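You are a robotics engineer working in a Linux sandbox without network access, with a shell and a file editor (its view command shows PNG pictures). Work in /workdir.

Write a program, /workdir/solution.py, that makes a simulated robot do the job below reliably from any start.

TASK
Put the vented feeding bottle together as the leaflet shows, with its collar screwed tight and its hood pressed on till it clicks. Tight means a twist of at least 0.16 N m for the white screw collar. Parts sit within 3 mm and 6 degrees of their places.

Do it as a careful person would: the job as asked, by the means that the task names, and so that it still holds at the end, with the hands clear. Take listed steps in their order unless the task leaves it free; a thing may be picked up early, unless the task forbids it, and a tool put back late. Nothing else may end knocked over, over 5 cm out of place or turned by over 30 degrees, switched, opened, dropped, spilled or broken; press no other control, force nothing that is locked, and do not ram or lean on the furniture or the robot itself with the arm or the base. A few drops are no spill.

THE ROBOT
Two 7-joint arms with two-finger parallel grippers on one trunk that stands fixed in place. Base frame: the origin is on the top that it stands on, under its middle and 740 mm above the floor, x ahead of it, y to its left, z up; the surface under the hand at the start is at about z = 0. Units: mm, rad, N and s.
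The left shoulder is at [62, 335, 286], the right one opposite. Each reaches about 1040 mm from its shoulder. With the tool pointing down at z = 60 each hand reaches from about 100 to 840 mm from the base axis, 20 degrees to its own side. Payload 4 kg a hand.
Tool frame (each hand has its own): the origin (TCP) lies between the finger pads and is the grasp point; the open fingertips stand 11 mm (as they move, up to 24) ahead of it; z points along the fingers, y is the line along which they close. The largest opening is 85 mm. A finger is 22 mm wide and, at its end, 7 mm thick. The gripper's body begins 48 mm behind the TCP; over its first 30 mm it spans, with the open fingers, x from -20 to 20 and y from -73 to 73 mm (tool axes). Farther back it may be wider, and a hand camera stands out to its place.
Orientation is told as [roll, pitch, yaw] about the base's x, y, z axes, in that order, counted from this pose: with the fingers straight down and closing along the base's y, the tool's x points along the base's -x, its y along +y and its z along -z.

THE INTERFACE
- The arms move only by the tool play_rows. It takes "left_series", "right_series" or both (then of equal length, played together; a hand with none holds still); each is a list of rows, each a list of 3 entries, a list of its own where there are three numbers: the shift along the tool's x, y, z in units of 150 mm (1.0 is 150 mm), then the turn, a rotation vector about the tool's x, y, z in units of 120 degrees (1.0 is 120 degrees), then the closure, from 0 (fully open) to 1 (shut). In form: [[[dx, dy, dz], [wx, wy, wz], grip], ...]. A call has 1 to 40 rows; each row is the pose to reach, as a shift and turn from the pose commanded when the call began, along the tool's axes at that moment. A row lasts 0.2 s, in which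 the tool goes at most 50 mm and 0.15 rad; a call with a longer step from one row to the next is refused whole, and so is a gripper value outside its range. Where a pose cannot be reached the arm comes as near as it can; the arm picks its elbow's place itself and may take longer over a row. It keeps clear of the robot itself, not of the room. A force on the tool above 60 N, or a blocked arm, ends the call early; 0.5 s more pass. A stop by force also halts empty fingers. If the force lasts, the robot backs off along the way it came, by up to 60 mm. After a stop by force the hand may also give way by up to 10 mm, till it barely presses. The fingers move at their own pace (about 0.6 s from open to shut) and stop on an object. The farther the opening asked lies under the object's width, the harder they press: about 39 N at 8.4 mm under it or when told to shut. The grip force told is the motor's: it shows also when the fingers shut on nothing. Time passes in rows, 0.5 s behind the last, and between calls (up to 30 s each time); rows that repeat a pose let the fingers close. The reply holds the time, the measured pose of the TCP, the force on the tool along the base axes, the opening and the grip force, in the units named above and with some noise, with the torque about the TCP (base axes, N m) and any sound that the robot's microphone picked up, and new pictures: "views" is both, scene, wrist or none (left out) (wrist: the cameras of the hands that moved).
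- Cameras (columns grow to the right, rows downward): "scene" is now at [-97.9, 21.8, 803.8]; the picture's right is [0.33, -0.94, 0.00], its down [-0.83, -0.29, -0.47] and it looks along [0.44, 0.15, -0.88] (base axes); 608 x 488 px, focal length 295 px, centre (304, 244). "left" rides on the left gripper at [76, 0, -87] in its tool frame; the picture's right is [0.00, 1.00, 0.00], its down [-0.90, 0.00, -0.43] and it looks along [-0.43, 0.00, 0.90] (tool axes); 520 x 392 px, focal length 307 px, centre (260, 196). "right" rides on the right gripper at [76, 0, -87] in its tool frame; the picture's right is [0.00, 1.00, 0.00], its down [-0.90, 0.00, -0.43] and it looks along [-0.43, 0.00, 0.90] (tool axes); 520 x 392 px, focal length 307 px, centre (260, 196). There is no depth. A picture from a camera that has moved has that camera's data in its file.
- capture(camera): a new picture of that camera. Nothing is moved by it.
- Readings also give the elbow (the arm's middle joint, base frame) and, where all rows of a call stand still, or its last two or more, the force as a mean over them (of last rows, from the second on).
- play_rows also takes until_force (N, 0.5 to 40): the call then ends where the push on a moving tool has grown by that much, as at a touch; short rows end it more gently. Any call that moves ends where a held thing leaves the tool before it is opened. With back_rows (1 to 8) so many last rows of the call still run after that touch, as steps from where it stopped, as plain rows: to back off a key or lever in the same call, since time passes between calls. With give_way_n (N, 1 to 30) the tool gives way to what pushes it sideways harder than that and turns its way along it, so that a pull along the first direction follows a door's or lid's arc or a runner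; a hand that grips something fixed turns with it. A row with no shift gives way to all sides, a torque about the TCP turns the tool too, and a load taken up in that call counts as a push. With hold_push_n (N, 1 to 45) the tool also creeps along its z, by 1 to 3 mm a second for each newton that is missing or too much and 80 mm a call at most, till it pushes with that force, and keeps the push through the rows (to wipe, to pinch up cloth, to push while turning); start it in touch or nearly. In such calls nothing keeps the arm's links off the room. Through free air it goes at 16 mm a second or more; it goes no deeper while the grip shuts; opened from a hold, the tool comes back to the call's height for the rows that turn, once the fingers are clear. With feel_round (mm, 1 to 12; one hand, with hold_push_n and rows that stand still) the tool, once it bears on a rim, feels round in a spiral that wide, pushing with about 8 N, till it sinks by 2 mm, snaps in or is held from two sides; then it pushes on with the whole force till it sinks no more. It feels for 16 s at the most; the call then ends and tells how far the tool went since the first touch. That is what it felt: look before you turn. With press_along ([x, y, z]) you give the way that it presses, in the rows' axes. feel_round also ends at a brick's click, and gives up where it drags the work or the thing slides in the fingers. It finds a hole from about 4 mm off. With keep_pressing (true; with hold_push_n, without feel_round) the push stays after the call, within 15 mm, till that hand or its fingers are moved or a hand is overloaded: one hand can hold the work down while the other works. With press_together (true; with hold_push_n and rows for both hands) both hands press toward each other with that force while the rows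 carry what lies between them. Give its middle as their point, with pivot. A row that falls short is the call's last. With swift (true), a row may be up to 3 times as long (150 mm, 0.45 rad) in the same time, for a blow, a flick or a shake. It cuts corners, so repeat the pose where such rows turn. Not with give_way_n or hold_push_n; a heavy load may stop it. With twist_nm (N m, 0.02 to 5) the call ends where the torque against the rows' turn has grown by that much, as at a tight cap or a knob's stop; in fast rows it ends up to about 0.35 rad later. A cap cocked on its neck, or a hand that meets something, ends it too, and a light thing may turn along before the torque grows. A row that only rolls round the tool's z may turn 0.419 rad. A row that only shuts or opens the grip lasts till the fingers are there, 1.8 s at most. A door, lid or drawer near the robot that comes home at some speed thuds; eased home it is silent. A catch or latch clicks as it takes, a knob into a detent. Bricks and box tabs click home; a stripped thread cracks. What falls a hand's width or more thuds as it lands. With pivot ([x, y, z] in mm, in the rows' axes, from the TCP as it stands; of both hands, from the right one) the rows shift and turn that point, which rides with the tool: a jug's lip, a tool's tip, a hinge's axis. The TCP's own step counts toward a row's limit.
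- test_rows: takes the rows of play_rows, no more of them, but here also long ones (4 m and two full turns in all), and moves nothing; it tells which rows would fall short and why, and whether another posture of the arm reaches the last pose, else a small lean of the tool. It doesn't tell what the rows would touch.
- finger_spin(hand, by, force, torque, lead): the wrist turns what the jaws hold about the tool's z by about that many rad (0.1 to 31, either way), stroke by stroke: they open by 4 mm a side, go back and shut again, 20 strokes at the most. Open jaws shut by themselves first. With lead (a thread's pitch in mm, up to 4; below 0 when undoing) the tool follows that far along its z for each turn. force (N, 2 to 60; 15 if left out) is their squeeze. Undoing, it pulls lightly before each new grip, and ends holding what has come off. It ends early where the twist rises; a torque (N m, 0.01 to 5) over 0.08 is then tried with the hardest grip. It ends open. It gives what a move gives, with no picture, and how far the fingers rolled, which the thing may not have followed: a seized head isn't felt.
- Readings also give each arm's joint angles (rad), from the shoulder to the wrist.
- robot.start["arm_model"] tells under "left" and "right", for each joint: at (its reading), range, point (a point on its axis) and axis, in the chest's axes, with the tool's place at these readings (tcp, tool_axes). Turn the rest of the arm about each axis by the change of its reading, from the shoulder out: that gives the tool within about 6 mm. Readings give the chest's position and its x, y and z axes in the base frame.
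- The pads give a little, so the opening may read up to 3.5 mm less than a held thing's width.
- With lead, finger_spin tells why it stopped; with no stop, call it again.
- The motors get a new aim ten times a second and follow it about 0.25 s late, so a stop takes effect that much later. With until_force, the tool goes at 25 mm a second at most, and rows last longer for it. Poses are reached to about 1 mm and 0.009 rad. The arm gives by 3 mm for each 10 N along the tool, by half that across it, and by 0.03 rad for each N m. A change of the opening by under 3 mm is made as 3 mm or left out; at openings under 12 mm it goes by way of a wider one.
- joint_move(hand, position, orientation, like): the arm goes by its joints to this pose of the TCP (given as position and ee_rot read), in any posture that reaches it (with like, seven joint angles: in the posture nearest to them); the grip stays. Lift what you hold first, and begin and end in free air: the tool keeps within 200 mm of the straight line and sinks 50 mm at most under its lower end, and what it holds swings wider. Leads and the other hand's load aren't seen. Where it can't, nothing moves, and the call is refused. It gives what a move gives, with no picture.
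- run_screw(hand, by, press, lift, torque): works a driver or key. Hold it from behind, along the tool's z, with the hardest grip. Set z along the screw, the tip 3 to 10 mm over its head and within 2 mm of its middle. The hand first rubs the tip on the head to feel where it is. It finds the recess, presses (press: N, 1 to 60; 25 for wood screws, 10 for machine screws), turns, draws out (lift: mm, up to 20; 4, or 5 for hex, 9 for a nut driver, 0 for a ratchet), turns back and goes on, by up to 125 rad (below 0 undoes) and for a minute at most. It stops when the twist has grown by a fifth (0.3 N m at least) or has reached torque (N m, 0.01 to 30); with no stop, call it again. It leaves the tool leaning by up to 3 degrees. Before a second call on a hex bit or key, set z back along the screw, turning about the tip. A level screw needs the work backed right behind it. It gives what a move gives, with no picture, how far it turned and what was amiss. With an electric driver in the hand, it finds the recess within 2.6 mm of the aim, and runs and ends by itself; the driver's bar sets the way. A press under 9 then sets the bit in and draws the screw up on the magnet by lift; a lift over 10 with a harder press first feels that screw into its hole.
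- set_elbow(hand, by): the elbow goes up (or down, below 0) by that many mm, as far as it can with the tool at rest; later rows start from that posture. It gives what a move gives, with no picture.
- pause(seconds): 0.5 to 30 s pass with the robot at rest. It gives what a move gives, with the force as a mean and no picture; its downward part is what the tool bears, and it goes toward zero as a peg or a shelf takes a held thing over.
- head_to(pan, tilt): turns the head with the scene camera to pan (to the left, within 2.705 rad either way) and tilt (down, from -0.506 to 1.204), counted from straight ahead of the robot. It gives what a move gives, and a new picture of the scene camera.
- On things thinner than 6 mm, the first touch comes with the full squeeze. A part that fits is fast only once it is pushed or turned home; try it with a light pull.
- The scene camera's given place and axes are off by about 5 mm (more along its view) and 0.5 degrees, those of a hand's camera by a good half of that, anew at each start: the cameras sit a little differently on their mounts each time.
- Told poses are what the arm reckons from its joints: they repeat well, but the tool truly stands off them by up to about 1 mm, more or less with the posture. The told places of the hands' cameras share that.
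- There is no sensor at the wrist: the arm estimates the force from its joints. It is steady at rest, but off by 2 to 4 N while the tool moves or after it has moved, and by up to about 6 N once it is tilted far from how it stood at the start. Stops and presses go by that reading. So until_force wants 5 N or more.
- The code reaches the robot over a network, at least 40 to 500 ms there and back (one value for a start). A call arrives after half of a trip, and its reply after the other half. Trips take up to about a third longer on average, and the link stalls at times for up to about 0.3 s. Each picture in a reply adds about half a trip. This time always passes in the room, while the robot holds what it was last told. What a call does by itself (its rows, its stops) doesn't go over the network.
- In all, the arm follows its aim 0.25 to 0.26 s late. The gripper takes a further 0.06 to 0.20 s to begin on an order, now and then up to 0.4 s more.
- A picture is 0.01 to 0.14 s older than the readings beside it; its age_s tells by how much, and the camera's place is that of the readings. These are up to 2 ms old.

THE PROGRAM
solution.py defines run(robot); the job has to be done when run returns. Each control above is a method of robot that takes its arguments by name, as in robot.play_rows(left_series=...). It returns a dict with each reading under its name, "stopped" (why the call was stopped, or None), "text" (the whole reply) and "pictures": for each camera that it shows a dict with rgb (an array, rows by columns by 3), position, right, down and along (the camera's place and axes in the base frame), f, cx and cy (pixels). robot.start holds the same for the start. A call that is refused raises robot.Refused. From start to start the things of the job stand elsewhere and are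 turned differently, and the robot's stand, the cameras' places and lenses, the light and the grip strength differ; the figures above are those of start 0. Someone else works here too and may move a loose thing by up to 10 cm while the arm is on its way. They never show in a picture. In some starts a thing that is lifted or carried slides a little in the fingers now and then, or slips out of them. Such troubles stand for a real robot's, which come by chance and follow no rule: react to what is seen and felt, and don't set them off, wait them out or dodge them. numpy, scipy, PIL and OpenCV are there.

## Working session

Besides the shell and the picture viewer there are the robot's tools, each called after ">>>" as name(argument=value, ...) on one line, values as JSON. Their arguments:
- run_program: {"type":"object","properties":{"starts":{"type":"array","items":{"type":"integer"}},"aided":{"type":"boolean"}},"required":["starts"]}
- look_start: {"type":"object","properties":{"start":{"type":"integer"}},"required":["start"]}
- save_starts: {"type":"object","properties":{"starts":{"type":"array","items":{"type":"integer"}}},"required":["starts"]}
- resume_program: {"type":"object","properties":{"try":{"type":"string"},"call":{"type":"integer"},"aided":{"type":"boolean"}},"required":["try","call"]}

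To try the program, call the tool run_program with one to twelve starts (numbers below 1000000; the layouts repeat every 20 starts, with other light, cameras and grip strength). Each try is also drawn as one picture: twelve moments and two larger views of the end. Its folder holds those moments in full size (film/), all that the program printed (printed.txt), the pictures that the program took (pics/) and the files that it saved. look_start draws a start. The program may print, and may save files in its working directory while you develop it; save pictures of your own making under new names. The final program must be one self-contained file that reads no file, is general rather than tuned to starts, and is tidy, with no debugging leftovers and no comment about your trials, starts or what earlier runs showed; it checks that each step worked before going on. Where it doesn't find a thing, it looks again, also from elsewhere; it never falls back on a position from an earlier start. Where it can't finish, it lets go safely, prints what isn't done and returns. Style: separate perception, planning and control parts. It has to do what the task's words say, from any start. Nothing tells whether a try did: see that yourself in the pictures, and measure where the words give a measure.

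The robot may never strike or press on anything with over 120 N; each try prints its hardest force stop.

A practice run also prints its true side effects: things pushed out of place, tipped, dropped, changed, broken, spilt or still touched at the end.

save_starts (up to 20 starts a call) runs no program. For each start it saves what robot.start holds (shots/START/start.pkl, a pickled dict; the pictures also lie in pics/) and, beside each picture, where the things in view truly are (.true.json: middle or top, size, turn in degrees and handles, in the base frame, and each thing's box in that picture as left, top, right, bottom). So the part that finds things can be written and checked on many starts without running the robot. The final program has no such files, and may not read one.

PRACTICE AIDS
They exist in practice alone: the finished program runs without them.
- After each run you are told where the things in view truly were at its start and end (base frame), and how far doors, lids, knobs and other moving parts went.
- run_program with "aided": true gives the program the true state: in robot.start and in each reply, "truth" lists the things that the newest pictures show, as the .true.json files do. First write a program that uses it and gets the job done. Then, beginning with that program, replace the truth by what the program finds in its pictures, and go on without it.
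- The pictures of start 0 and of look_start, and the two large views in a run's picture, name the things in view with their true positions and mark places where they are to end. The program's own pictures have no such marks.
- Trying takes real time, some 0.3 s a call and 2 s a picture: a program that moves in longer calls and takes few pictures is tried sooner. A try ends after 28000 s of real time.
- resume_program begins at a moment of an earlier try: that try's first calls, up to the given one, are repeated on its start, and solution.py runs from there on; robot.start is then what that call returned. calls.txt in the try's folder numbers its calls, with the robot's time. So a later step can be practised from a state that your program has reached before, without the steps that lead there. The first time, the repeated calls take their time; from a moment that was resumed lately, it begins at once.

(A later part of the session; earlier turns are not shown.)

```bash
cd /workdir; cat src/c_plan.py
```

```text
# ======================================================================================
# Planning: arm postures, room round the arms, and the choice of arm and grasp
# ======================================================================================

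TRAVEL_HEIGHT = 360.0       # of the TCP, for moves by the joints: above all on the table
HOVER = 60.0                # a last look is taken this far back from a grasp
FAR_HOVER = 140.0
CARRY_GAP = 22.0            # a carried part passes this far above the bottle
PLAY = 16.0                 # the fingers open this much wider than a part
PRESS_OPENING = 14.0
SWINGS = (0, 20, -20, 40, -40, 60, -60, 90, -90, 120, -120, 150, -150)     # degrees, of a load about its axis


def hand_spheres(opening):
    """Spheres (x, y, z, radius) that cover a hand and its wrist, in the tool frame."""
    half, tip = opening / 2, tip_reach(opening)
    side = [(x, half + 4.5 + flare, z, 5.0) for x in (-7, 0, 7)
            for z, flare in ((tip - 5, 0), (tip - 15, 1), (tip - 25, 3), (tip - 34, 5))]
    side += [(0, half + 14, -28, 15), (0, half + 16, -48, 17), (0, 52, -70, 22),
             (0, 42, -92, 22), (62, 25, -152, 28)]
    middle = [(0, 0, -72, 24), (0, 0, -112, 40), (0, 0, -155, 44), (0, 0, -205, 46),
              (0, 0, -255, 48), (80, 0, -98, 18), (55, 0, -105, 15), (-42, 0, -100, 18)]
    return np.array(side + [(x, -y, z, r) for x, y, z, r in side] + middle, float)


class ArmModel:
    """A shoulder-elbow-wrist arm, taken with its elbow up."""

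    def __init__(self, start, side):
        model = start["arm_model"][side]
        chest = np.array(start["chest axes"]).T
        points = np.array(model["point"] + [model["tcp"]]) @ chest.T + start["chest position"]
        axes = unit(np.array(model["axis"]) @ chest.T)
        for i, reading in enumerate(model["at"]):      # stretch the arm straight up
            back = turn(-reading * axes[i])
            points[i + 1:] = (points[i + 1:] - points[i]) @ back.T + points[i]
            axes[i + 1:] = axes[i + 1:] @ back.T
        self.side = side
        self.outward = 1.0 if side == "left" else -1.0
        self.shoulder = np.array([*points[0, :2], points[1, 2]])
        self.upper, self.fore, self.hand = np.diff(points[[1, 3, 5, 7], 2])
        self.signs = np.sign(axes[np.arange(7), [2, 1, 2, 1, 2, 1, 2]])
        self.limits = np.array(model["range"])

    def frame(self, joints):
        q = np.asarray(joints) * self.signs
        upper = Rotation.from_euler("ZYZ", q[:3]).as_matrix()
        fore = upper @ turn([0.0, q[3], 0.0])
        hand = fore @ Rotation.from_euler("ZYZ", q[4:]).as_matrix()
        p = self.shoulder + self.upper * upper[:, 2] + self.fore * fore[:, 2] + self.hand * hand[:, 2]
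        return Frame(p, hand * [-1, -1, 1])

    def postures(self, places, axes):
        """Joint angles, elbows, wrists and the ease (1 is plenty, below 0 fails) of poses."""
        wrists = places - self.hand * axes[:, :, 2]
        span = wrists - self.shoulder
        length = np.linalg.norm(span, axis=1)
        a, b = self.upper, self.fore
        bend = np.arccos(np.clip((length ** 2 - a * a - b * b) / (2 * a * b), -1, 1))
        pan = np.arctan2(span[:, 1], span[:, 0])
        pitch = np.arccos(span[:, 2] / length) - np.arctan2(b * np.sin(bend), a + b * np.cos(bend))
        elbows = self.shoulder + a * np.c_[np.sin(pitch) * np.cos(pan), np.sin(pitch) * np.sin(pan), np.cos(pitch)]
        fore = Rotation.from_euler("ZY", np.c_[pan, pitch + bend]).as_matrix()
        m = fore.transpose(0, 2, 1) @ (axes * [-1, -1, 1])
        joints = np.c_[pan, pitch, 0 * pan, bend, np.arctan2(m[:, 1, 2], m[:, 0, 2]),
                       np.arccos(np.clip(m[:, 2, 2], -1, 1)), np.arctan2(m[:, 2, 1], -m[:, 2, 0])]
        if abs(joints[0, 4]) > np.pi / 2 + 0.3:         # the same pose with the wrist bent back
            joints[:, 5] *= -1
            joints[:, [4, 6]] -= np.pi * np.sign(joints[:, [4, 6]])
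        joints *= self.signs
        spare = np.minimum(joints - self.limits[:, 0], self.limits[:, 1] - joints)
        ease = (spare / [0.6, 0.3, 0.3, 0.25, 0.8, 0.2, 0.9]).min(axis=1)
        ease = np.minimum(ease, (a + b - 6 - length) / 30)
        ease = np.minimum(ease, 0.4 + 2 * np.abs(joints[:, 5]))
        if len(joints) > 1 and np.abs(np.diff(joints, axis=0)).max() > 1.0:
            ease[:] = -1.0
        return joints, elbows, wrists, ease

    def joints(self, frame):
        return self.postures(frame.p[None], frame.R[None])[0][0]

    def spheres(self, frames, opening):
        """Spheres over the hand and links at all those frames, and the ease of the worst."""
        places, axes = np.array([f.p for f in frames]), np.array([f.R for f in frames])
        _, elbows, wrists, ease = self.postures(places, axes)
        local = hand_spheres(opening)
        hand = places[:, None] + np.einsum("nij,kj->nki", axes, local[:, :3])
        share = np.linspace(0, 1, 6)[None, :, None]
        links = np.concatenate([wrists[:, None] + share * (elbows - wrists)[:, None],
                                elbows[:, None] + 0.45 * share * (self.shoulder - elbows)[:, None]], axis=1)
        radii = np.r_[local[:, 3], np.full(links.shape[1], 56.0)]
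        centres = np.concatenate([hand, links], axis=1)
        return np.c_[centres.reshape(-1, 3), np.tile(radii, len(frames))], float(ease.min())

    def aloft(self, frame):
        """The frame raised to the travel height, and drawn in as far as the reach needs."""
        high = frame.at_height(max(TRAVEL_HEIGHT, frame.p[2]))
        span = high.p - self.hand * high.R[:, 2] - self.shoulder
        level = np.hypot(*span[:2])
        wanted = np.clip(level, 170.0, np.sqrt(max(675.0 ** 2 - span[2] ** 2, 200.0 ** 2)))
        return high.shifted(unit(span * [1, 1, 0]) * (wanted - level))

    def parked(self):
        out = heading(self.outward * 1.5)
        return Frame(self.shoulder * [1, 1, 0] + 215 * out + 440 * UP, tool_axes(self.outward * np.pi))


def along(*corners, step=45.0):
    """Frames along the straight path through those corners."""
    frames = [corners[0]]
    for a, b in zip(corners, corners[1:]):
        distance, angle = a.gap(b)
        count = int(max(distance / step, angle / 0.3)) + 1
        frames += [a.toward(b, k / count) if angle > 1e-3 else a.shifted((b.p - a.p) * k / count)
                   for k in range(1, count + 1)]
    return frames


class Obstacles:
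    """Everything an arm must keep off. Room is a distance over the distance wished for."""

    def __init__(self, world, arms, without=()):
        self.leaflet = world.leaflet
        self.spheres = np.zeros((0, 4))
        mast = unit(np.array([-100.0, 0.0, 670.0]))
        self.posts = [(Pose(np.zeros(3)), 130.0, 55.0, 25.0), (Pose(np.array([55.0, 0, 85])), 50.0, 45.0, 25.0),
                      (Pose(130 * UP, mast), 800.0, 35.0, 60.0)]
        self.posts += [(Pose(arm.shoulder * [1, 1, 0]), 330.0, 55.0, 25.0) for arm in arms.values()]
        for part, pose in world.places.items():
            if part not in without:
                height = world.stack_top() if part is BOTTLE else part.height
                self.posts.append((pose, height, part.radius, 25.0 if part in (BOTTLE, TUBE) else 12.0))

    def with_arm(self, arm, frame, opening):
        self.spheres = arm.spheres([frame], opening)[0]
        self.spheres = self.spheres[self.spheres[:, 3] > 10]
        return self

    def rooms(self, spheres):
        centres, radii = spheres[:, :3], spheres[:, 3]
        rooms = [((centres[:, 2] - radii) / np.where(radii > 10, 18.0, 0.1)).min()]
        for pose, length, radius, wish in self.posts:
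            offset = centres - pose.foot
            height = offset @ pose.axis
            beside = np.sqrt(np.maximum((offset ** 2).sum(axis=1) - height ** 2, 0)) - radius
            beyond = np.abs(height - length / 2) - length / 2
            gap = np.hypot(np.maximum(beside, 0), np.maximum(beyond, 0)) + np.minimum(np.maximum(beside, beyond), 0)
            rooms.append((gap - radii).min() / wish)
        if self.leaflet is not None:
            x, y, z = ((centres - self.leaflet.p) @ self.leaflet.R).T
            front = unit(np.array([-LEAFLET_HEIGHT, LEAFLET_LEAN]))
            back = unit(np.array([LEAFLET_HEIGHT, LEAFLET_DEPTH - LEAFLET_LEAN]))
            off = np.max([front[0] * y + front[1] * z, back[0] * (y - LEAFLET_DEPTH) + back[1] * z,
                          z - LEAFLET_HEIGHT], axis=0)
            aside = np.abs(x) - LEAFLET_WIDTH / 2
            gap = np.where((off > 0) & (aside > 0), np.hypot(off, aside), np.maximum(off, aside))
            rooms.append((gap - radii).min() / 55.0)
        if len(self.spheres):
            big = spheres[radii > 10]
            gap = np.linalg.norm(big[:, None, :3] - self.spheres[:, :3], axis=2) - big[:, 3:] - self.spheres[:, 3]
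            rooms.append((gap / np.where((big[:, 3:] > 50) | (self.spheres[:, 3] > 50), 70.0, 12.0)).min() + 0.5)
        return rooms


@dataclass(frozen=True, eq=False)
class Grasp:
    side: str
    frame: Frame
    handle: Part            # what the fingers take
    merit: float = 0.0


def merit_of(rooms):
    """Near 1 where all rooms are ample; the tightest one counts most."""
    return float(1 - np.sum(np.exp(-2.2 * np.array(rooms))) * 1.5)


def seat_frame(hold, seat, axes):
    """The tool frame, turned as near to axes as may be, that puts a held part at its seat."""
    axes = turn_onto(axes @ hold.axis, seat.axis) @ axes
    return Frame(seat.foot - axes @ hold.foot, axes)


def grasp_frame(part, pose, axes):
    """The tool frame, with about those axes, whose pads take the part squarely at its gripping height."""
    jaws = axes[:, 1]
    axes = turn_onto(jaws, unit(jaws - (jaws @ pose.axis) * pose.axis)) @ axes
    slant = angle_between(-axes[:, 2], pose.axis)
    middle = pose.at(part.tips + 6 * abs(np.cos(slant)) + 5 * np.sin(slant) + 6 * np.sin(slant) ** 3)
    if part is FLANGE:      # the corners of the fingertips stay off the floor
        middle[2] = max(middle[2], SHAPES[PLUG].lowest(pose) + 2 - 6 * axes[2, 2] + 11 * abs(axes[2, 0]))
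    return Frame(middle - (tip_reach(part.width) - 6) * axes[:, 2], axes)


class Planner:
    def __init__(self, start, world):
        self.world = world
        self.arms = {side: ArmModel(start, side) for side in SIDES}

    def obstacles(self, side, without=(), holder=None):
        """What that arm has to keep off while the other one is parked, or is at the holder's grasp."""
        other = self.arms[SIDES[side == "left"]]
        frame, opening = (holder.frame, BOTTLE.width) if holder else (other.parked(), FULL_OPENING)
        return Obstacles(self.world, self.arms, without).with_arm(other, frame, opening)

    def rooms(self, side, frames, opening, obstacles):
        spheres, ease = self.arms[side].spheres(frames, opening)
        return [ease] if ease <= 0 else [ease] + obstacles.rooms(spheres)

    def carrying(self, part, hold, frame):
        """The frame at the height where the held part clears the bottle."""
        return frame.shifted(UP * (self.world.stack_top() + CARRY_GAP - hold.carried_by(frame).foot[2]))

    def beside(self, frame):
        """The frame shifted on its level till the camera sees the top of the bottle, past a held part."""
        eye, ray = frame.p + frame.R @ CAMERA_PLACE, frame.R @ [-0.16, 0.0, 1.0]
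        offset = self.world.places[BOTTLE].at(self.world.stack_top()) - eye
        return frame.shifted(offset - ray * offset[2] / ray[2])

    def carry_rooms(self, side, part, hold, start, down, obstacles):
        """The rooms on the way of a held part from start to its seat, and of the hand from there on."""
        arm, opening = self.arms[side], part.width + PLAY
        over = self.carrying(part, hold, down)
        rooms = self.rooms(side, along(start, self.carrying(part, hold, start), self.beside(over), over), opening, obstacles[0])
        return rooms + self.rooms(side, along(down, over, arm.aloft(over)), opening, obstacles[1])

    def in_sight(self, part, frame):
        """Whether the hand's camera has a free view of the part from there."""
        eye, aim = frame.p + frame.R @ CAMERA_PLACE, self.world.places[part].at(part.tips)
        return not any(SHAPES[other].hides(pose, aim + 10 * np.eye(3), eye).any() for other, pose in self.world.others(part))

    def grasps(self, part, handle, leans, shunned):
        """The ways to put the fingers round a loose part; their merit counts the slant and earlier bad luck."""
        pose, yaws, rolls = self.world.places[part], np.radians(np.arange(0, 360, 12)), [0.0]
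        if pose.lies:
            yaws, rolls = np.arctan2(pose.axis[1], pose.axis[0]) + np.array([0.0, np.pi]), [0.0, 0.25, -0.25, 0.5, -0.5]
        for lean, yaw, roll in itertools.product(np.radians(leans), yaws, rolls):
            frame = grasp_frame(handle, pose, turn(roll * pose.axis) @ tool_axes(yaw, lean))
            misses = sum(abs(frame.R[:, 1] @ other.frame.R[:, 1]) > 0.92 for other in shunned)
            for side in SIDES:
                repeats = sum(side == other.side and frame.gap(other.frame)[1] < 0.2 for other in shunned)
                yield Grasp(side, frame, handle, -1.2 * abs(lean) * pose.stands - abs(roll) - 0.15 * (misses + repeats))

    def approach_rooms(self, grasp, obstacles):
        far = grasp.frame.backed(FAR_HOVER)
        path = along(self.arms[grasp.side].aloft(far), far, grasp.frame)
        return self.rooms(grasp.side, path, grasp.handle.width + PLAY, obstacles)

    def pick(self, part, favoured, shunned):
        """The best grasp from which a part can be carried straight to its seat, or None."""
        world, best = self.world, None
        pose = world.places[part]
        if not pose.stands and part is not TUBE:
            return None
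        obstacles = {side: [self.obstacles(side, [part] + [BOTTLE] * world.on_bottle(part)), self.obstacles(side, [part, BOTTLE])]
                     for side in SIDES}
        for grasp in self.grasps(part, part, [0, 12, -12, 24, -24] + [36, -36, -48] * pose.lies, shunned):
            side, frame, merit = grasp.side, grasp.frame, grasp.merit - 0.12 * (grasp.side != favoured)
            if best and best.merit > 1 + merit:
                continue
            rooms, hold = self.approach_rooms(grasp, obstacles[side][0]), pose.within(frame)
            if min(rooms) > 0:
                merit -= 0.5 * (not self.in_sight(part, frame)) + 0.3 * angle_between(-UP, hold.axis) * pose.lies
                onward, down = self.setting(side, part, hold, frame, SWINGS if pose.lies else [0], obstacles[side])
                merit += merit_of(rooms) + onward - 1
                if down and (not best or merit > best.merit):
                    best = Grasp(side, frame, part, merit)
        return best

    def setting(self, side, part, hold, start, swings=SWINGS, obstacles=None):
        """The merit and the frame at which a hand that is now at start best sets its load on the bottle."""
        best, obstacles = (-np.inf, None), obstacles or [self.obstacles(side, [BOTTLE])] * 2
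        for swing in np.radians(swings):
            down = seat_frame(hold, self.world.seat_of(part), turn(UP * swing) @ start.R)
            rooms = self.carry_rooms(side, part, hold, start, down, obstacles)
            if min(rooms) > 0 and merit_of(rooms) - 0.4 * abs(swing) > best[0]:
                best = merit_of(rooms) - 0.4 * abs(swing), down
        return best

    def open_spots(self):
        """The places on the table, between the things known to stand on it, that have the most room round them."""
        world, spots = self.world, []
        homes = np.array([pose.foot for pose in world.homes.values()])
        known = np.vstack([homes, world.leaflet.p + LEAFLET_DEPTH * world.leaflet.R[:, 1]] + [arm.shoulder for arm in self.arms.values()])
        grid = [spot for spot in grid_over(known.min(axis=0)[:2], known.max(axis=0)[:2], 30.0)
                if np.linalg.norm(homes - spot, axis=1).min() > 125]        # clear of the trays
        obstacles = Obstacles(world, self.arms)
        for spot in sorted(grid, key=lambda spot: -min(obstacles.rooms(np.r_[spot[:2], 60.0, 1.0][None]))):
            if len(spots) < 4 and all(np.linalg.norm(spot - other) > 130 for other in spots):
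                spots.append(spot)
        return spots

    def set_down(self, part, grasp, hold, lean, spots, obstacles):
        """The merit and the path of the best way from a grasp to one of the spots, arriving with that lean."""
        best, arm, high = (-np.inf, None), self.arms[grasp.side], self.world.stack_top() + 90
        for spot, yaw in itertools.product(spots, np.radians(np.arange(0, 360, 20))):
            axes = tool_axes(yaw, lean)
            down = Frame(resting(part, axes @ hold.axis, 0.0).foot + spot - axes @ hold.foot, axes)
            path = [grasp.frame.backed(50), grasp.frame.backed(50).at_height(high), down.at_height(high), down]
            for frames in ([down], along(*path, down.backed(FAR_HOVER), arm.aloft(down.backed(FAR_HOVER)))):
                rooms = self.rooms(grasp.side, frames, grasp.handle.width + PLAY, obstacles)
                if min(rooms) <= 0 or merit_of(rooms) <= best[0]:
                    break
            else:
                best = merit_of(rooms), path
        return best

    def righting(self, part, shunned):
        """A grasp, and a path from it, that set a fallen part down in the open and as upright as may be."""
        world, options, best = self.world, [], (-np.inf, None, None)
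        pose = world.places[part]
        obstacles = {side: self.obstacles(side, [part]) for side in SIDES}
        for grasp in self.grasps(part, FLANGE if part is PLUG else part, range(-60, 49, 12), shunned):
            rooms, hold = self.approach_rooms(grasp, obstacles[grasp.side]), pose.within(grasp.frame)
            upright = np.arctan2(-hold.axis[0], -hold.axis[2])      # the lean at which the part would be so
            for lean in {np.clip(upright, -limit, min(limit, 0.75)) for limit in np.radians([30, 45, 60, 75])}:
                tilt = abs(upright - lean)
                if min(rooms) > 0 and tilt < (0.8 if pose.tilt < 2.6 else 2.6):
                    merit = grasp.merit + merit_of(rooms) - np.interp(tilt, [0, 0.5, 0.8, 1.2, 1.6], [0, 0.2, 0.8, 1.5, 2.7])
                    options.append((merit - 0.2 * lean ** 2, grasp, hold, lean))
        spots, tried = self.open_spots() + [world.homes[part].foot] * (part is not TUBE), set()
        for merit, grasp, hold, lean in sorted(options, key=lambda option: -option[0]):
            kind = grasp.side, round(lean, 1), round(np.arctan2(*grasp.frame.R[:2, 0]))
            if merit > best[0] and kind not in tried and len(tried) < 30:
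                tried.add(kind)
                onward, path = self.set_down(part, grasp, hold, lean, spots, obstacles[grasp.side])
                if path and merit + onward - 1 > best[0]:
                    best = merit + onward - 1, grasp, path
        return best[1:]

    def screwing(self):
        """The grasps of the hand that holds the bottle and of the one that turns the collar."""
        bottle, collar = self.world.places[BOTTLE], self.world.seat_of(COLLAR)
        best = None
        for side in SIDES:
            top = self.arms[SIDES[side == "left"]]
            to_bottle = bottle.foot - top.shoulder
            facing = np.arctan2(to_bottle[1], to_bottle[0]) + np.pi
            turning = grasp_frame(COLLAR, collar, tool_axes(facing))
            sweep = [grasp_frame(COLLAR, collar, tool_axes(facing + a)) for a in np.linspace(1.5, -1.5, 9)]
            sweep = along(top.aloft(turning), turning, sweep[0]) + sweep
            around = self.obstacles(side, [BOTTLE])
            for yaw in np.radians(np.arange(0, 360, 7.5)):
                frame = Frame(bottle.at(BOTTLE.tips) - 5 * heading(yaw), tool_axes(yaw, np.radians(60)))
                holder = Grasp(side, frame, BOTTLE)
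                rooms = self.rooms(side, along(*self.holder_path(holder)), FULL_OPENING, around)
                if min(rooms) > 0:
                    rooms += self.rooms(top.side, sweep, 70.0, self.obstacles(top.side, [BOTTLE], holder))
                if min(rooms) > 0 and (best is None or merit_of(rooms) > best[1].merit):
                    best = holder, Grasp(top.side, turning, COLLAR, merit_of(rooms))
        return best

    def pressing(self, favoured, top, start):
        """The grasp at which the nearly shut fingertips stand on the top of the hood."""
        best = None
        for side, arm in self.arms.items():
            obstacles = self.obstacles(side, [BOTTLE])
            for axes in [start.R] + [tool_axes(yaw) for yaw in np.radians(np.arange(0, 360, 15))]:
                frame = Frame(top - tip_reach(PRESS_OPENING) * axes[:, 2], axes)
                rooms = self.rooms(side, along(arm.aloft(frame), frame), FULL_OPENING, obstacles)
                merit = merit_of(rooms) - 0.3 * (side != favoured) - 0.2 * (axes is not start.R)
                if min(rooms) > 0 and angle_between(-axes[:, 2], UP) < 0.45 and (best is None or merit > best.merit):
                    best = Grasp(side, frame, HOOD, merit)
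        return best

    def holder_path(self, holder):
        back = -unit(holder.frame.R[:, 2] * [1, 1, 0])
        near = holder.frame.shifted(55 * back + 18 * UP)
        above = holder.frame.shifted(75 * back + 120 * UP)
        return self.arms[holder.side].aloft(above), above, near, holder.frame

    def lookouts(self, side, further=False):
        """Frames from which that hand's camera overlooks the table."""
        out = self.arms[side].outward
        spots = ((270, 200, 90), (540, 200, 90), (330, -40, 115))
        if further:
            spots = ((420, 330, 110), (520, 40, 65), (330, 90, 180), (250, 0, 20))
        return [self.arms[side].aloft(Frame(np.array([x, out * y, 410.0]), tool_axes(-out * np.radians(yaw))))
                for x, y, yaw in spots]

    def viewpoints(self, side, target):
        """Up to three frames from which that hand's camera sees the target, each from another side."""
        arm, frames = self.arms[side], []
        to_target = target - arm.shoulder
        for yaw in np.arctan2(to_target[1], to_target[0]) + np.array([1.2, np.pi, -1.2, 2.2, -2.2, 0.7, -0.7]):
            frame = arm.aloft(Frame(target - 90 * heading(yaw), tool_axes(yaw)))
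            sight = unit(frame.R.T @ (target - frame.p) - CAMERA_PLACE)
            if angle_between(sight, CAMERA_AXIS) < 0.5 and arm.spheres([frame], FULL_OPENING)[1] > 0.1:
                frames.append(frame)
        return frames[:3]

    def swivels(self, side, frame, holder=None):
        """Frames turned about the tool's z, as far apart as there is room for."""
        obstacles, angles = self.obstacles(side, holder=holder), [0.0, 0.0]
        for end, sign in enumerate((-1, 1)):
            for angle in sign * np.arange(0.25, 1.8, 0.25):
                turned = Frame(frame.p, frame.R @ turn(UP * angle))
                if min(self.rooms(side, along(frame, turned), FULL_OPENING, obstacles)) < 0.45:
                    break
                angles[end] = angle
        low = max(angles[0], min(-1.0, angles[1] - 2.0))
        return [Frame(frame.p, frame.R @ turn(UP * a)) for a in (low, min(angles[1], low + 2.0)) if a]
```

```bash
cd /workdir; sed -n 1,330p src/b_see.py
```

```text
# ======================================================================================
# Perception: the outlines of the known shapes are fitted to the edges in the pictures
# ======================================================================================

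# Half sections (radius, height); a third entry marks a corner that shows as an edge.
SECTIONS = {
    BOTTLE: [(0, 0), (27, 0), (29, 3), (29, 99), (23, 108), (23, 125, 1), (20, 125, 1), (20, 115), (0, 115)],
    TUBE: [(0, 0), (4, 0), (4, 79), (19.7, 94.5), (19.7, 112.5), (23, 112.5), (23, 121, 1), (17.2, 121, 1),
           (17.2, 105), (0, 105)],
    PLUG: [(0, 0), (16.5, 0), (16.5, 6), (23, 6), (23, 8.5), (12, 8.5, 1), (12, 17.4, 1), (2.6, 17.6, 1), (2.6, 14), (0, 14)],
    TEAT: [(0, 0), (23, 0), (23, 3), (18.4, 3, 1), (18.4, 13), (15.8, 20.2), (6.1, 29, 1), (6.1, 37.5), (4.2, 41), (0, 41)],
    COLLAR: [(24.9, 0, 1), (28.8, 0), (28.8, 26.7, 1), (24, 26.7), (24, 34, 1), (18.8, 34, 1), (18.8, 24.8), (24.9, 24.8)],
    HOOD: [(0, 0), (27, 0), (27, 24), (24, 34.7), (17.8, 41, 1), (0, 41)],
    STAND: [(0, 0), (9, 0), (9, 64), (0, 64)],
}
# Colours, as angle (degrees) and length of (log(red / green), log(blue / green)).
TINTS = {TUBE: (142, 0.50), PLUG: (236, 0.58), TEAT: (290, 0.49), HOOD: (133, 0.30)}
SHEET = float(np.hypot(LEAFLET_HEIGHT, LEAFLET_LEAN))
TABLE = np.array([[40.0, -560.0], [920.0, 560.0]])


def tip_reach(opening):
    """How far the fingertips stand ahead of the TCP."""
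    return float(np.interp(opening, [0, 22, 46, 58, 72, 85], [24, 24, 22, 20, 16.5, 11]))


def axes_of(pose):
    return turn_onto(UP, pose.axis) if pose.axis[2] > -0.999 else TOOL_DOWN


class Shape:
    """The solid that a half section sweeps."""
    CELL = 0.25

    def __init__(self, section):
        self.corners = np.array([corner[:2] for corner in section], float)
        self.sharp = [len(corner) > 2 for corner in section]
        self.runs = unit(np.roll(self.corners, -1, axis=0) - self.corners)
        solid = np.zeros((int(self.corners[:, 1].max() / self.CELL) + 9, 130), np.uint8)
        cv2.fillPoly(solid, [np.round(self.corners / self.CELL + [0, 4]).astype(np.int32)], 1)
        self.solid = cv2.erode(solid, np.ones((5, 5), np.uint8)).astype(bool)

    def lowest(self, pose):
        return pose.foot[2] + (self.corners @ [-np.sin(pose.tilt), np.cos(pose.tilt)]).min()

    def pierced(self, starts, directions, steps):
        """Which of those rays, in the shape's own axes, go through it."""
        ray = starts[:, None] + directions[:, None] * steps[..., None]
        rows = np.clip(ray[..., 2] / self.CELL + 4.5, 0, self.solid.shape[0] - 1).astype(int)
        columns = np.minimum(np.hypot(ray[..., 0], ray[..., 1]) / self.CELL + 0.5, self.solid.shape[1] - 1)
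        return self.solid[rows, columns.astype(int)].any(axis=1)

    def hides(self, pose, points, eye):
        axes, height = axes_of(pose), self.corners[:, 1].max()
        starts, directions = (points - pose.foot) @ axes, unit(eye - points) @ axes
        nearest = np.einsum("ij,ij->i", UP * height / 2 - starts, directions)
        steps = np.maximum(nearest[:, None] + np.arange(-1, 1, 1.5 / (height / 2 + 25)) * (height / 2 + 25), 1.0)
        return self.pierced(starts, directions, steps)

    def candidates(self, eye, spacing):
        """Points and directions of its corners and of the lines where it curves out of sight."""
        away, facing = np.hypot(*eye[:2]) + 1e-6, np.arctan2(eye[1], eye[0])
        points, tangents = [], []
        for k, (radius, z) in enumerate(self.corners):
            before, run = self.runs[k - 1], self.runs[k]
            if radius == 0:
                continue
            angles = np.linspace(0, 2 * np.pi, int(2 * np.pi * radius / spacing) + 4, endpoint=False)
            seen = [r[1] * (away * np.cos(angles) - radius) - r[0] * (eye[2] - z) > 0 for r in (before, run)]
            convex = before[0] * run[1] > before[1] * run[0]
            angles = facing + angles[seen[0] | seen[1] if self.sharp[k] else (seen[0] != seen[1]) & convex]
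            c, s = np.cos(angles), np.sin(angles)
            points.append(np.c_[radius * c, radius * s, np.full(len(c), z)])
            tangents.append(np.c_[-s, c, 0 * c])
            cosine = (radius + run[0] / run[1] * (eye[2] - z)) / away if run[1] > 0 else 1.0
            if abs(cosine) < 1:
                length = np.linalg.norm(self.corners[(k + 1) % len(self.corners)] - self.corners[k])
                count = int(length / spacing) + 1
                radii, heights = (self.corners[k] + np.outer((np.arange(count) + 0.5) / count * length, run)).T
                for angle in facing + np.array([-1, 1]) * np.arccos(cosine):
                    points.append(np.outer(radii, heading(angle)) + np.outer(heights, UP))
                    tangents.append(np.tile(run[0] * heading(angle) + run[1] * UP, (count, 1)))
        return np.concatenate(points), np.concatenate(tangents)

    def edges(self, pose, eye, spacing):
        """Its edges as seen from eye: points, directions, and which side of each is empty (or 0)."""
        axes = axes_of(pose)
        eye = axes.T @ (eye - pose.foot)
        points, tangents = self.candidates(eye, spacing)
        shown = ~self.pierced(points, unit(eye - points), 0.9 * np.arange(1, 42) ** 1.25)
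        points, tangents = points[shown], tangents[shown]
        rays = unit(points - eye)
        aside = unit(np.cross(rays, tangents))
        steps = np.sinh(np.linspace(-3, 3, 71)) * 9
        full = [self.pierced(points + sign * 1.2 * aside, rays, steps) for sign in (-1, 1)]
        return pose.foot + points @ axes.T, tangents @ axes.T, full[0].astype(float) - full[1]


SHAPES = {part: Shape(section) for part, section in SECTIONS.items()}


def resting(part, axis, floor):
    """The pose of a part with that axis on a floor, with the place where it is gripped over the origin."""
    pose = Pose(-part.tips * axis, axis)
    return pose.shifted(UP * (floor - SHAPES[part].lowest(pose)))


def resting_poses(part):
    """The ways in which a loose part may stand or lie, on a tray or on the table."""
    axes = [np.cos(tilt) * UP + np.sin(tilt) * heading(azimuth) for tilt in np.radians((0,) + part.rests)
            for azimuth in np.radians(np.arange(0, 360, 30 if np.sin(tilt) > 0.1 else 360))]
    return [resting(part, axis, TRAY_FLOOR * 0.6) for axis in axes]


def sample(image, pixels):
    """Bilinear values of an image at pixels (..., 2); zero outside."""
    flat = pixels.reshape(-1, 2).astype(np.float32)
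    spare = -len(flat) % 512
    flat = np.concatenate([flat, np.zeros((spare, 2), np.float32)]).reshape(-1, 512, 2)
    values = cv2.remap(image, flat, None, cv2.INTER_LINEAR).reshape(flat.shape[0] * 512, -1)
    return values[:len(values) - spare].reshape(*pixels.shape[:-1], *image.shape[2:])


def box_hides(low, high, points, eye):
    """Which points a box with those corners hides from eye (all in the box's axes)."""
    span = points - eye
    span = np.where(np.abs(span) < 1e-9, 1e-9, span)
    a, b = (low - eye) / span, (high - eye) / span
    enter, leave = np.minimum(a, b).max(axis=-1), np.maximum(a, b).min(axis=-1)
    return (enter < leave) & (enter < 1) & (leave > 0)


class View:
    """A picture, with the camera's place and the maps that the fits read."""

    def __init__(self, picture, side, frame, opening):
        self.picture = picture
        self.side, self.frame, self.opening = side, frame, opening
        self.rgb = np.asarray(picture["rgb"], np.float32)
        self.told = Frame(np.array(picture["position"], float),
                          Rotation.from_matrix(np.array([picture[k] for k in ("right", "down", "along")]).T).as_matrix())
        self.camera = self.told
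        self.focal, self.centre = picture["f"], np.array([picture["cx"], picture["cy"]]) - 0.5
        self.board = None       # the leaflet's sheet, once its place is known
        self.maps = {}

    def correct(self, mount):
        """Shifts and turns the camera in its own axes, by mount (6 numbers)."""
        self.camera = Frame(self.told.p + self.told.R @ mount[:3], self.told.R @ turn(mount[3:]))

    def project(self, points):
        local = (points - self.camera.p) @ self.camera.R
        return self.centre + self.focal * local[..., :2] / np.maximum(local[..., 2:], 1.0)

    def shows(self, points):
        """Which points lie in the picture and are not behind the camera's own hand."""
        pixels = self.project(points)
        shown = ((pixels > 3) & (pixels < np.array(self.rgb.shape[1::-1]) - 4)).all(axis=-1)
        if self.board is not None:
            local, eye = ((p - self.board.p) @ self.board.R for p in (points, self.camera.p))
            shown &= ~box_hides(np.array([-LEAFLET_WIDTH / 2 - 3, -1, -3]), np.array([LEAFLET_WIDTH / 2 + 3, 4, SHEET + 3]), local, eye)
        if self.frame is not None:
            local, eye = ((p - self.frame.p) @ self.frame.R for p in (points, self.camera.p))
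            half, tip = self.opening / 2, tip_reach(self.opening)
            boxes = (((-12, half, tip - 40), (12, half + 10, tip + 1)), ((-14, half + 5, -50), (14, half + 20, tip - 18)),
                     ((-18, half + 5, -90), (18, 78, tip - 38)), ((-20, 0, -90), (20, 78, -48)))
            for low, high in boxes:
                for mirror in ([1, 1, 1], [1, -1, 1]):
                    shown &= ~box_hides(np.array(low), np.array(high), local * mirror, eye * mirror)
        return shown

    def edge_map(self, blur, faint):
        """Edge strength, from 0 to 1, as a vector at twice the angle of the edge's normal."""
        grain, knee = (1.0, 0.004) if faint else (0.7, 0.04)
        if (faint, 0) not in self.maps:
            smooth = cv2.GaussianBlur(self.rgb, (0, 0), grain)
            mixed = smooth @ np.float32([[0.33, 1.0, 0.5], [0.34, -1.0, 0.5], [0.33, 0.0, -1.0]])
            level = cv2.GaussianBlur(mixed[..., 0], (0, 0), 5.0) + 25
            gx, gy = (cv2.Scharr(mixed, -1, *order) / (32 * level[..., None]) for order in ((1, 0), (0, 1)))
            xx, xy, yy = (gx * gx).sum(2), (gx * gy).sum(2), (gy * gy).sum(2)
            strength = np.sqrt(xx + yy) + 1e-6
            self.maps[faint, 0] = np.dstack([xx - yy, 2 * xy]) / (strength * (strength + knee))[..., None]
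        if (faint, blur) not in self.maps:
            gain = np.float32(np.hypot(1, blur / (2.1 * grain)))
            self.maps[faint, blur] = gain * cv2.GaussianBlur(self.maps[faint, 0], (0, 0), blur)
        return self.maps[faint, blur]

    def hues(self):
        """Log ratios of red and of blue to green, counted from the picture's grey."""
        if "hues" not in self.maps:
            logs = np.log(cv2.GaussianBlur(self.rgb, (0, 0), 0.7) + 6)
            hues = logs[..., [0, 2]] - logs[..., 1:2]
            self.maps["hues"] = hues - np.median(hues[::4, ::4], axis=(0, 1))
        return self.maps["hues"]

    def tint_map(self, part, blur):
        """From 0 to 1: how much each pixel has the part's colour."""
        if (part, 0) not in self.maps:
            angle, length = TINTS[part]
            along, across = (self.hues() @ np.float32(heading(np.radians(angle + a))[:2]) for a in (0, 90))
            self.maps[part, 0] = np.clip((along - 1.2 * np.abs(across)) / (0.75 * length) - 0.15, 0, 1)
        if (part, blur) not in self.maps:
            self.maps[part, blur] = cv2.GaussianBlur(self.maps[part, 0], (0, 0), blur)
        return self.maps[part, blur]

    def tint_near(self, part, point, radius):
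        pixel, span = self.project(point), radius * self.focal / np.linalg.norm(point - self.camera.p)
        (left, top), (right, bottom) = (np.maximum(pixel + sign * span, 0).astype(int) for sign in (-1, 1))
        return self.tint_map(part, 1.2)[top:bottom, left:right].sum() > 0.02 * span * span

    def response(self, part, points, tangents, empty, blur):
        """How well the picture agrees with a part's edges, point by point."""
        pixels = self.project(points)
        run = unit(self.project(points + 0.5 * tangents) - pixels)
        edge = sample(self.edge_map(blur, faint=part is BOTTLE), pixels)
        agreement = edge[..., 0] * (run[..., 1] ** 2 - run[..., 0] ** 2) - 2 * edge[..., 1] * run[..., 0] * run[..., 1]
        if part in TINTS:
            tint, out = self.tint_map(part, blur), run[..., ::-1] * [-1, 1] * (0.7 + blur)
            agreement = agreement + empty * (sample(tint, pixels - out) - sample(tint, pixels + out))
        return agreement


class Outline:
    """The edges of a part that one view shows."""

    def __init__(self, view, part, pose, others=(), spacing=1.5, squash=1.0):
        points, tangents, empty = SHAPES[part].edges(pose, view.camera.p, spacing)
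        if squash != 1.0:
            jaws = view.frame.R[:, 1]
            narrow = np.eye(3) - (1 - squash) * np.outer(jaws, jaws)
            points, tangents = pose.foot + (points - pose.foot) @ narrow, tangents @ narrow
        shown = view.shows(points)
        for other, at in others:
            shown &= ~SHAPES[other].hides(at, points, view.camera.p)
        self.view, self.part, self.share = view, part, shown.sum() / max(len(shown), 1)
        self.points, self.tangents, self.empty = points[shown], tangents[shown], empty[shown]

    def total(self, points, blur):
        """The summed response with its points at those places (..., n, 3)."""
        return self.view.response(self.part, points, self.tangents, self.empty, blur).sum(axis=-1)

    def colours(self):
        """How much of the part's colour there is just inside its silhouette, point by point."""
        inward = unit(np.cross(self.tangents, self.points - self.view.camera.p)) * self.empty[:, None]
        pixels = self.view.project(self.points + 2.5 * inward)[self.empty != 0]
        return sample(self.view.tint_map(self.part, 0), pixels) if len(pixels) else np.zeros(0)


@dataclass(frozen=True, eq=False)
class Freedom:
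    """A way in which a fit may move a thing: a shift, or a turn about its pivot."""
    direction: np.ndarray
    spread: float           # how far it is expected to be off
    reach: float = 0.0      # how far the first, coarse search goes
    turns: bool = False


@dataclass(frozen=True, eq=False)
class Fit:
    poses: list
    score: float            # the mean response of the edges that show
    sights: float           # in how many views, counting parts of one, it shows
    coloured: bool = False  # whether the first member has its own colour

    @property
    def weight(self):
        return self.score * self.sights / (self.sights + 1.0)

    @property
    def pose(self):
        return self.poses[0]


def level_freedoms(reach):
    return [Freedom(np.eye(3)[k], reach, reach) for k in (0, 1)]


def turning_freedoms(pose):
    """How a loose part's axis may be off: a lying one can point anywhere, any may be propped up a little."""
    if pose.lies:
        return [Freedom(UP, 0.25, 0.3, turns=True), Freedom(unit(np.cross(UP, pose.axis)), 0.15, turns=True)]
    return [Freedom(np.eye(3)[k], 0.08, turns=True) for k in (0, 1)]


def fit(views, members, freedoms, others=(), squash=1.0):
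    """Moves the members [(part, pose)] as one thing to where the views show them best."""
    parts, poses = zip(*members)
    pivot = poses[0].at(parts[0].tips)
    pixel = min(np.linalg.norm(view.camera.p - pivot) / view.focal for view in views)
    scales = np.array([pixel / 25 if f.turns else pixel for f in freedoms])
    spreads = np.array([f.spread for f in freedoms])
    twists = np.array([np.roll(np.r_[f.direction, 0, 0, 0], 3 * f.turns) for f in freedoms])
    amounts, moved = np.zeros(len(freedoms)), list(poses)
    for blur in (2.5, 1.2, 0.0):
        hiding = [(part, pose) for part, pose in zip(parts, moved) if part is not BOTTLE]
        outlines = [Outline(view, part, pose, [h for h in hiding if h[0] is not part] + list(others),
                            max(1.2, 2.5 * pixel), squash) for view in views for part, pose in zip(parts, moved)]
        sights = sum(outline.share for outline in outlines) / len(parts)
        outlines = [outline for outline in outlines if len(outline.points)]
        count = sum(len(outline.points) for outline in outlines)
        if count < 12:
            return Fit(list(poses), 0.0, sights)
        centre = pivot + (amounts @ twists)[:3]
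        flows = [twists[:, None, :3] + np.cross(twists[:, None, 3:], o.points - centre) for o in outlines]

        def score(steps):
            return sum(o.total(o.points + np.tensordot(steps * scales, flow, 1), blur)
                       for o, flow in zip(outlines, flows)) / count

        def cost(steps):
            return 0.03 * np.log1p((((amounts + steps * scales) / spreads) ** 2).sum(axis=-1)) - score(steps)

        steps = np.zeros(len(freedoms))
        if blur > 2:
            counts = [int(f.reach / scale / 2.5) for f, scale in zip(freedoms, scales)]
            grid = np.stack(np.meshgrid(*[2.5 * np.arange(-n, n + 1) for n in counts]), -1).reshape(-1, len(counts))
            steps = grid[np.argmin(np.concatenate([cost(chunk) for chunk in np.array_split(grid, len(grid) // 500 + 1)]))]
        simplex = steps + np.vstack([np.zeros(len(steps)), np.eye(len(steps)) * (0.6 + blur / 2)])
        steps = minimize(cost, steps, method="Nelder-Mead", options=dict(initial_simplex=simplex, xatol=0.04, fatol=1e-3)).x
        best = float(score(steps))
        amounts = amounts + steps * scales
        twist = amounts @ twists
        swing = turn(twist[3:])
        moved = [Pose(pivot + twist[:3] + swing @ (pose.foot - pivot), swing @ pose.axis) for pose in poses]
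    colours = np.concatenate([o.colours() for o in outlines if o.part is parts[0] and o.part in TINTS] + [np.zeros(1)])
    return Fit(moved, best, sights, parts[0] not in TINTS or colours.mean() > 0.2)
```

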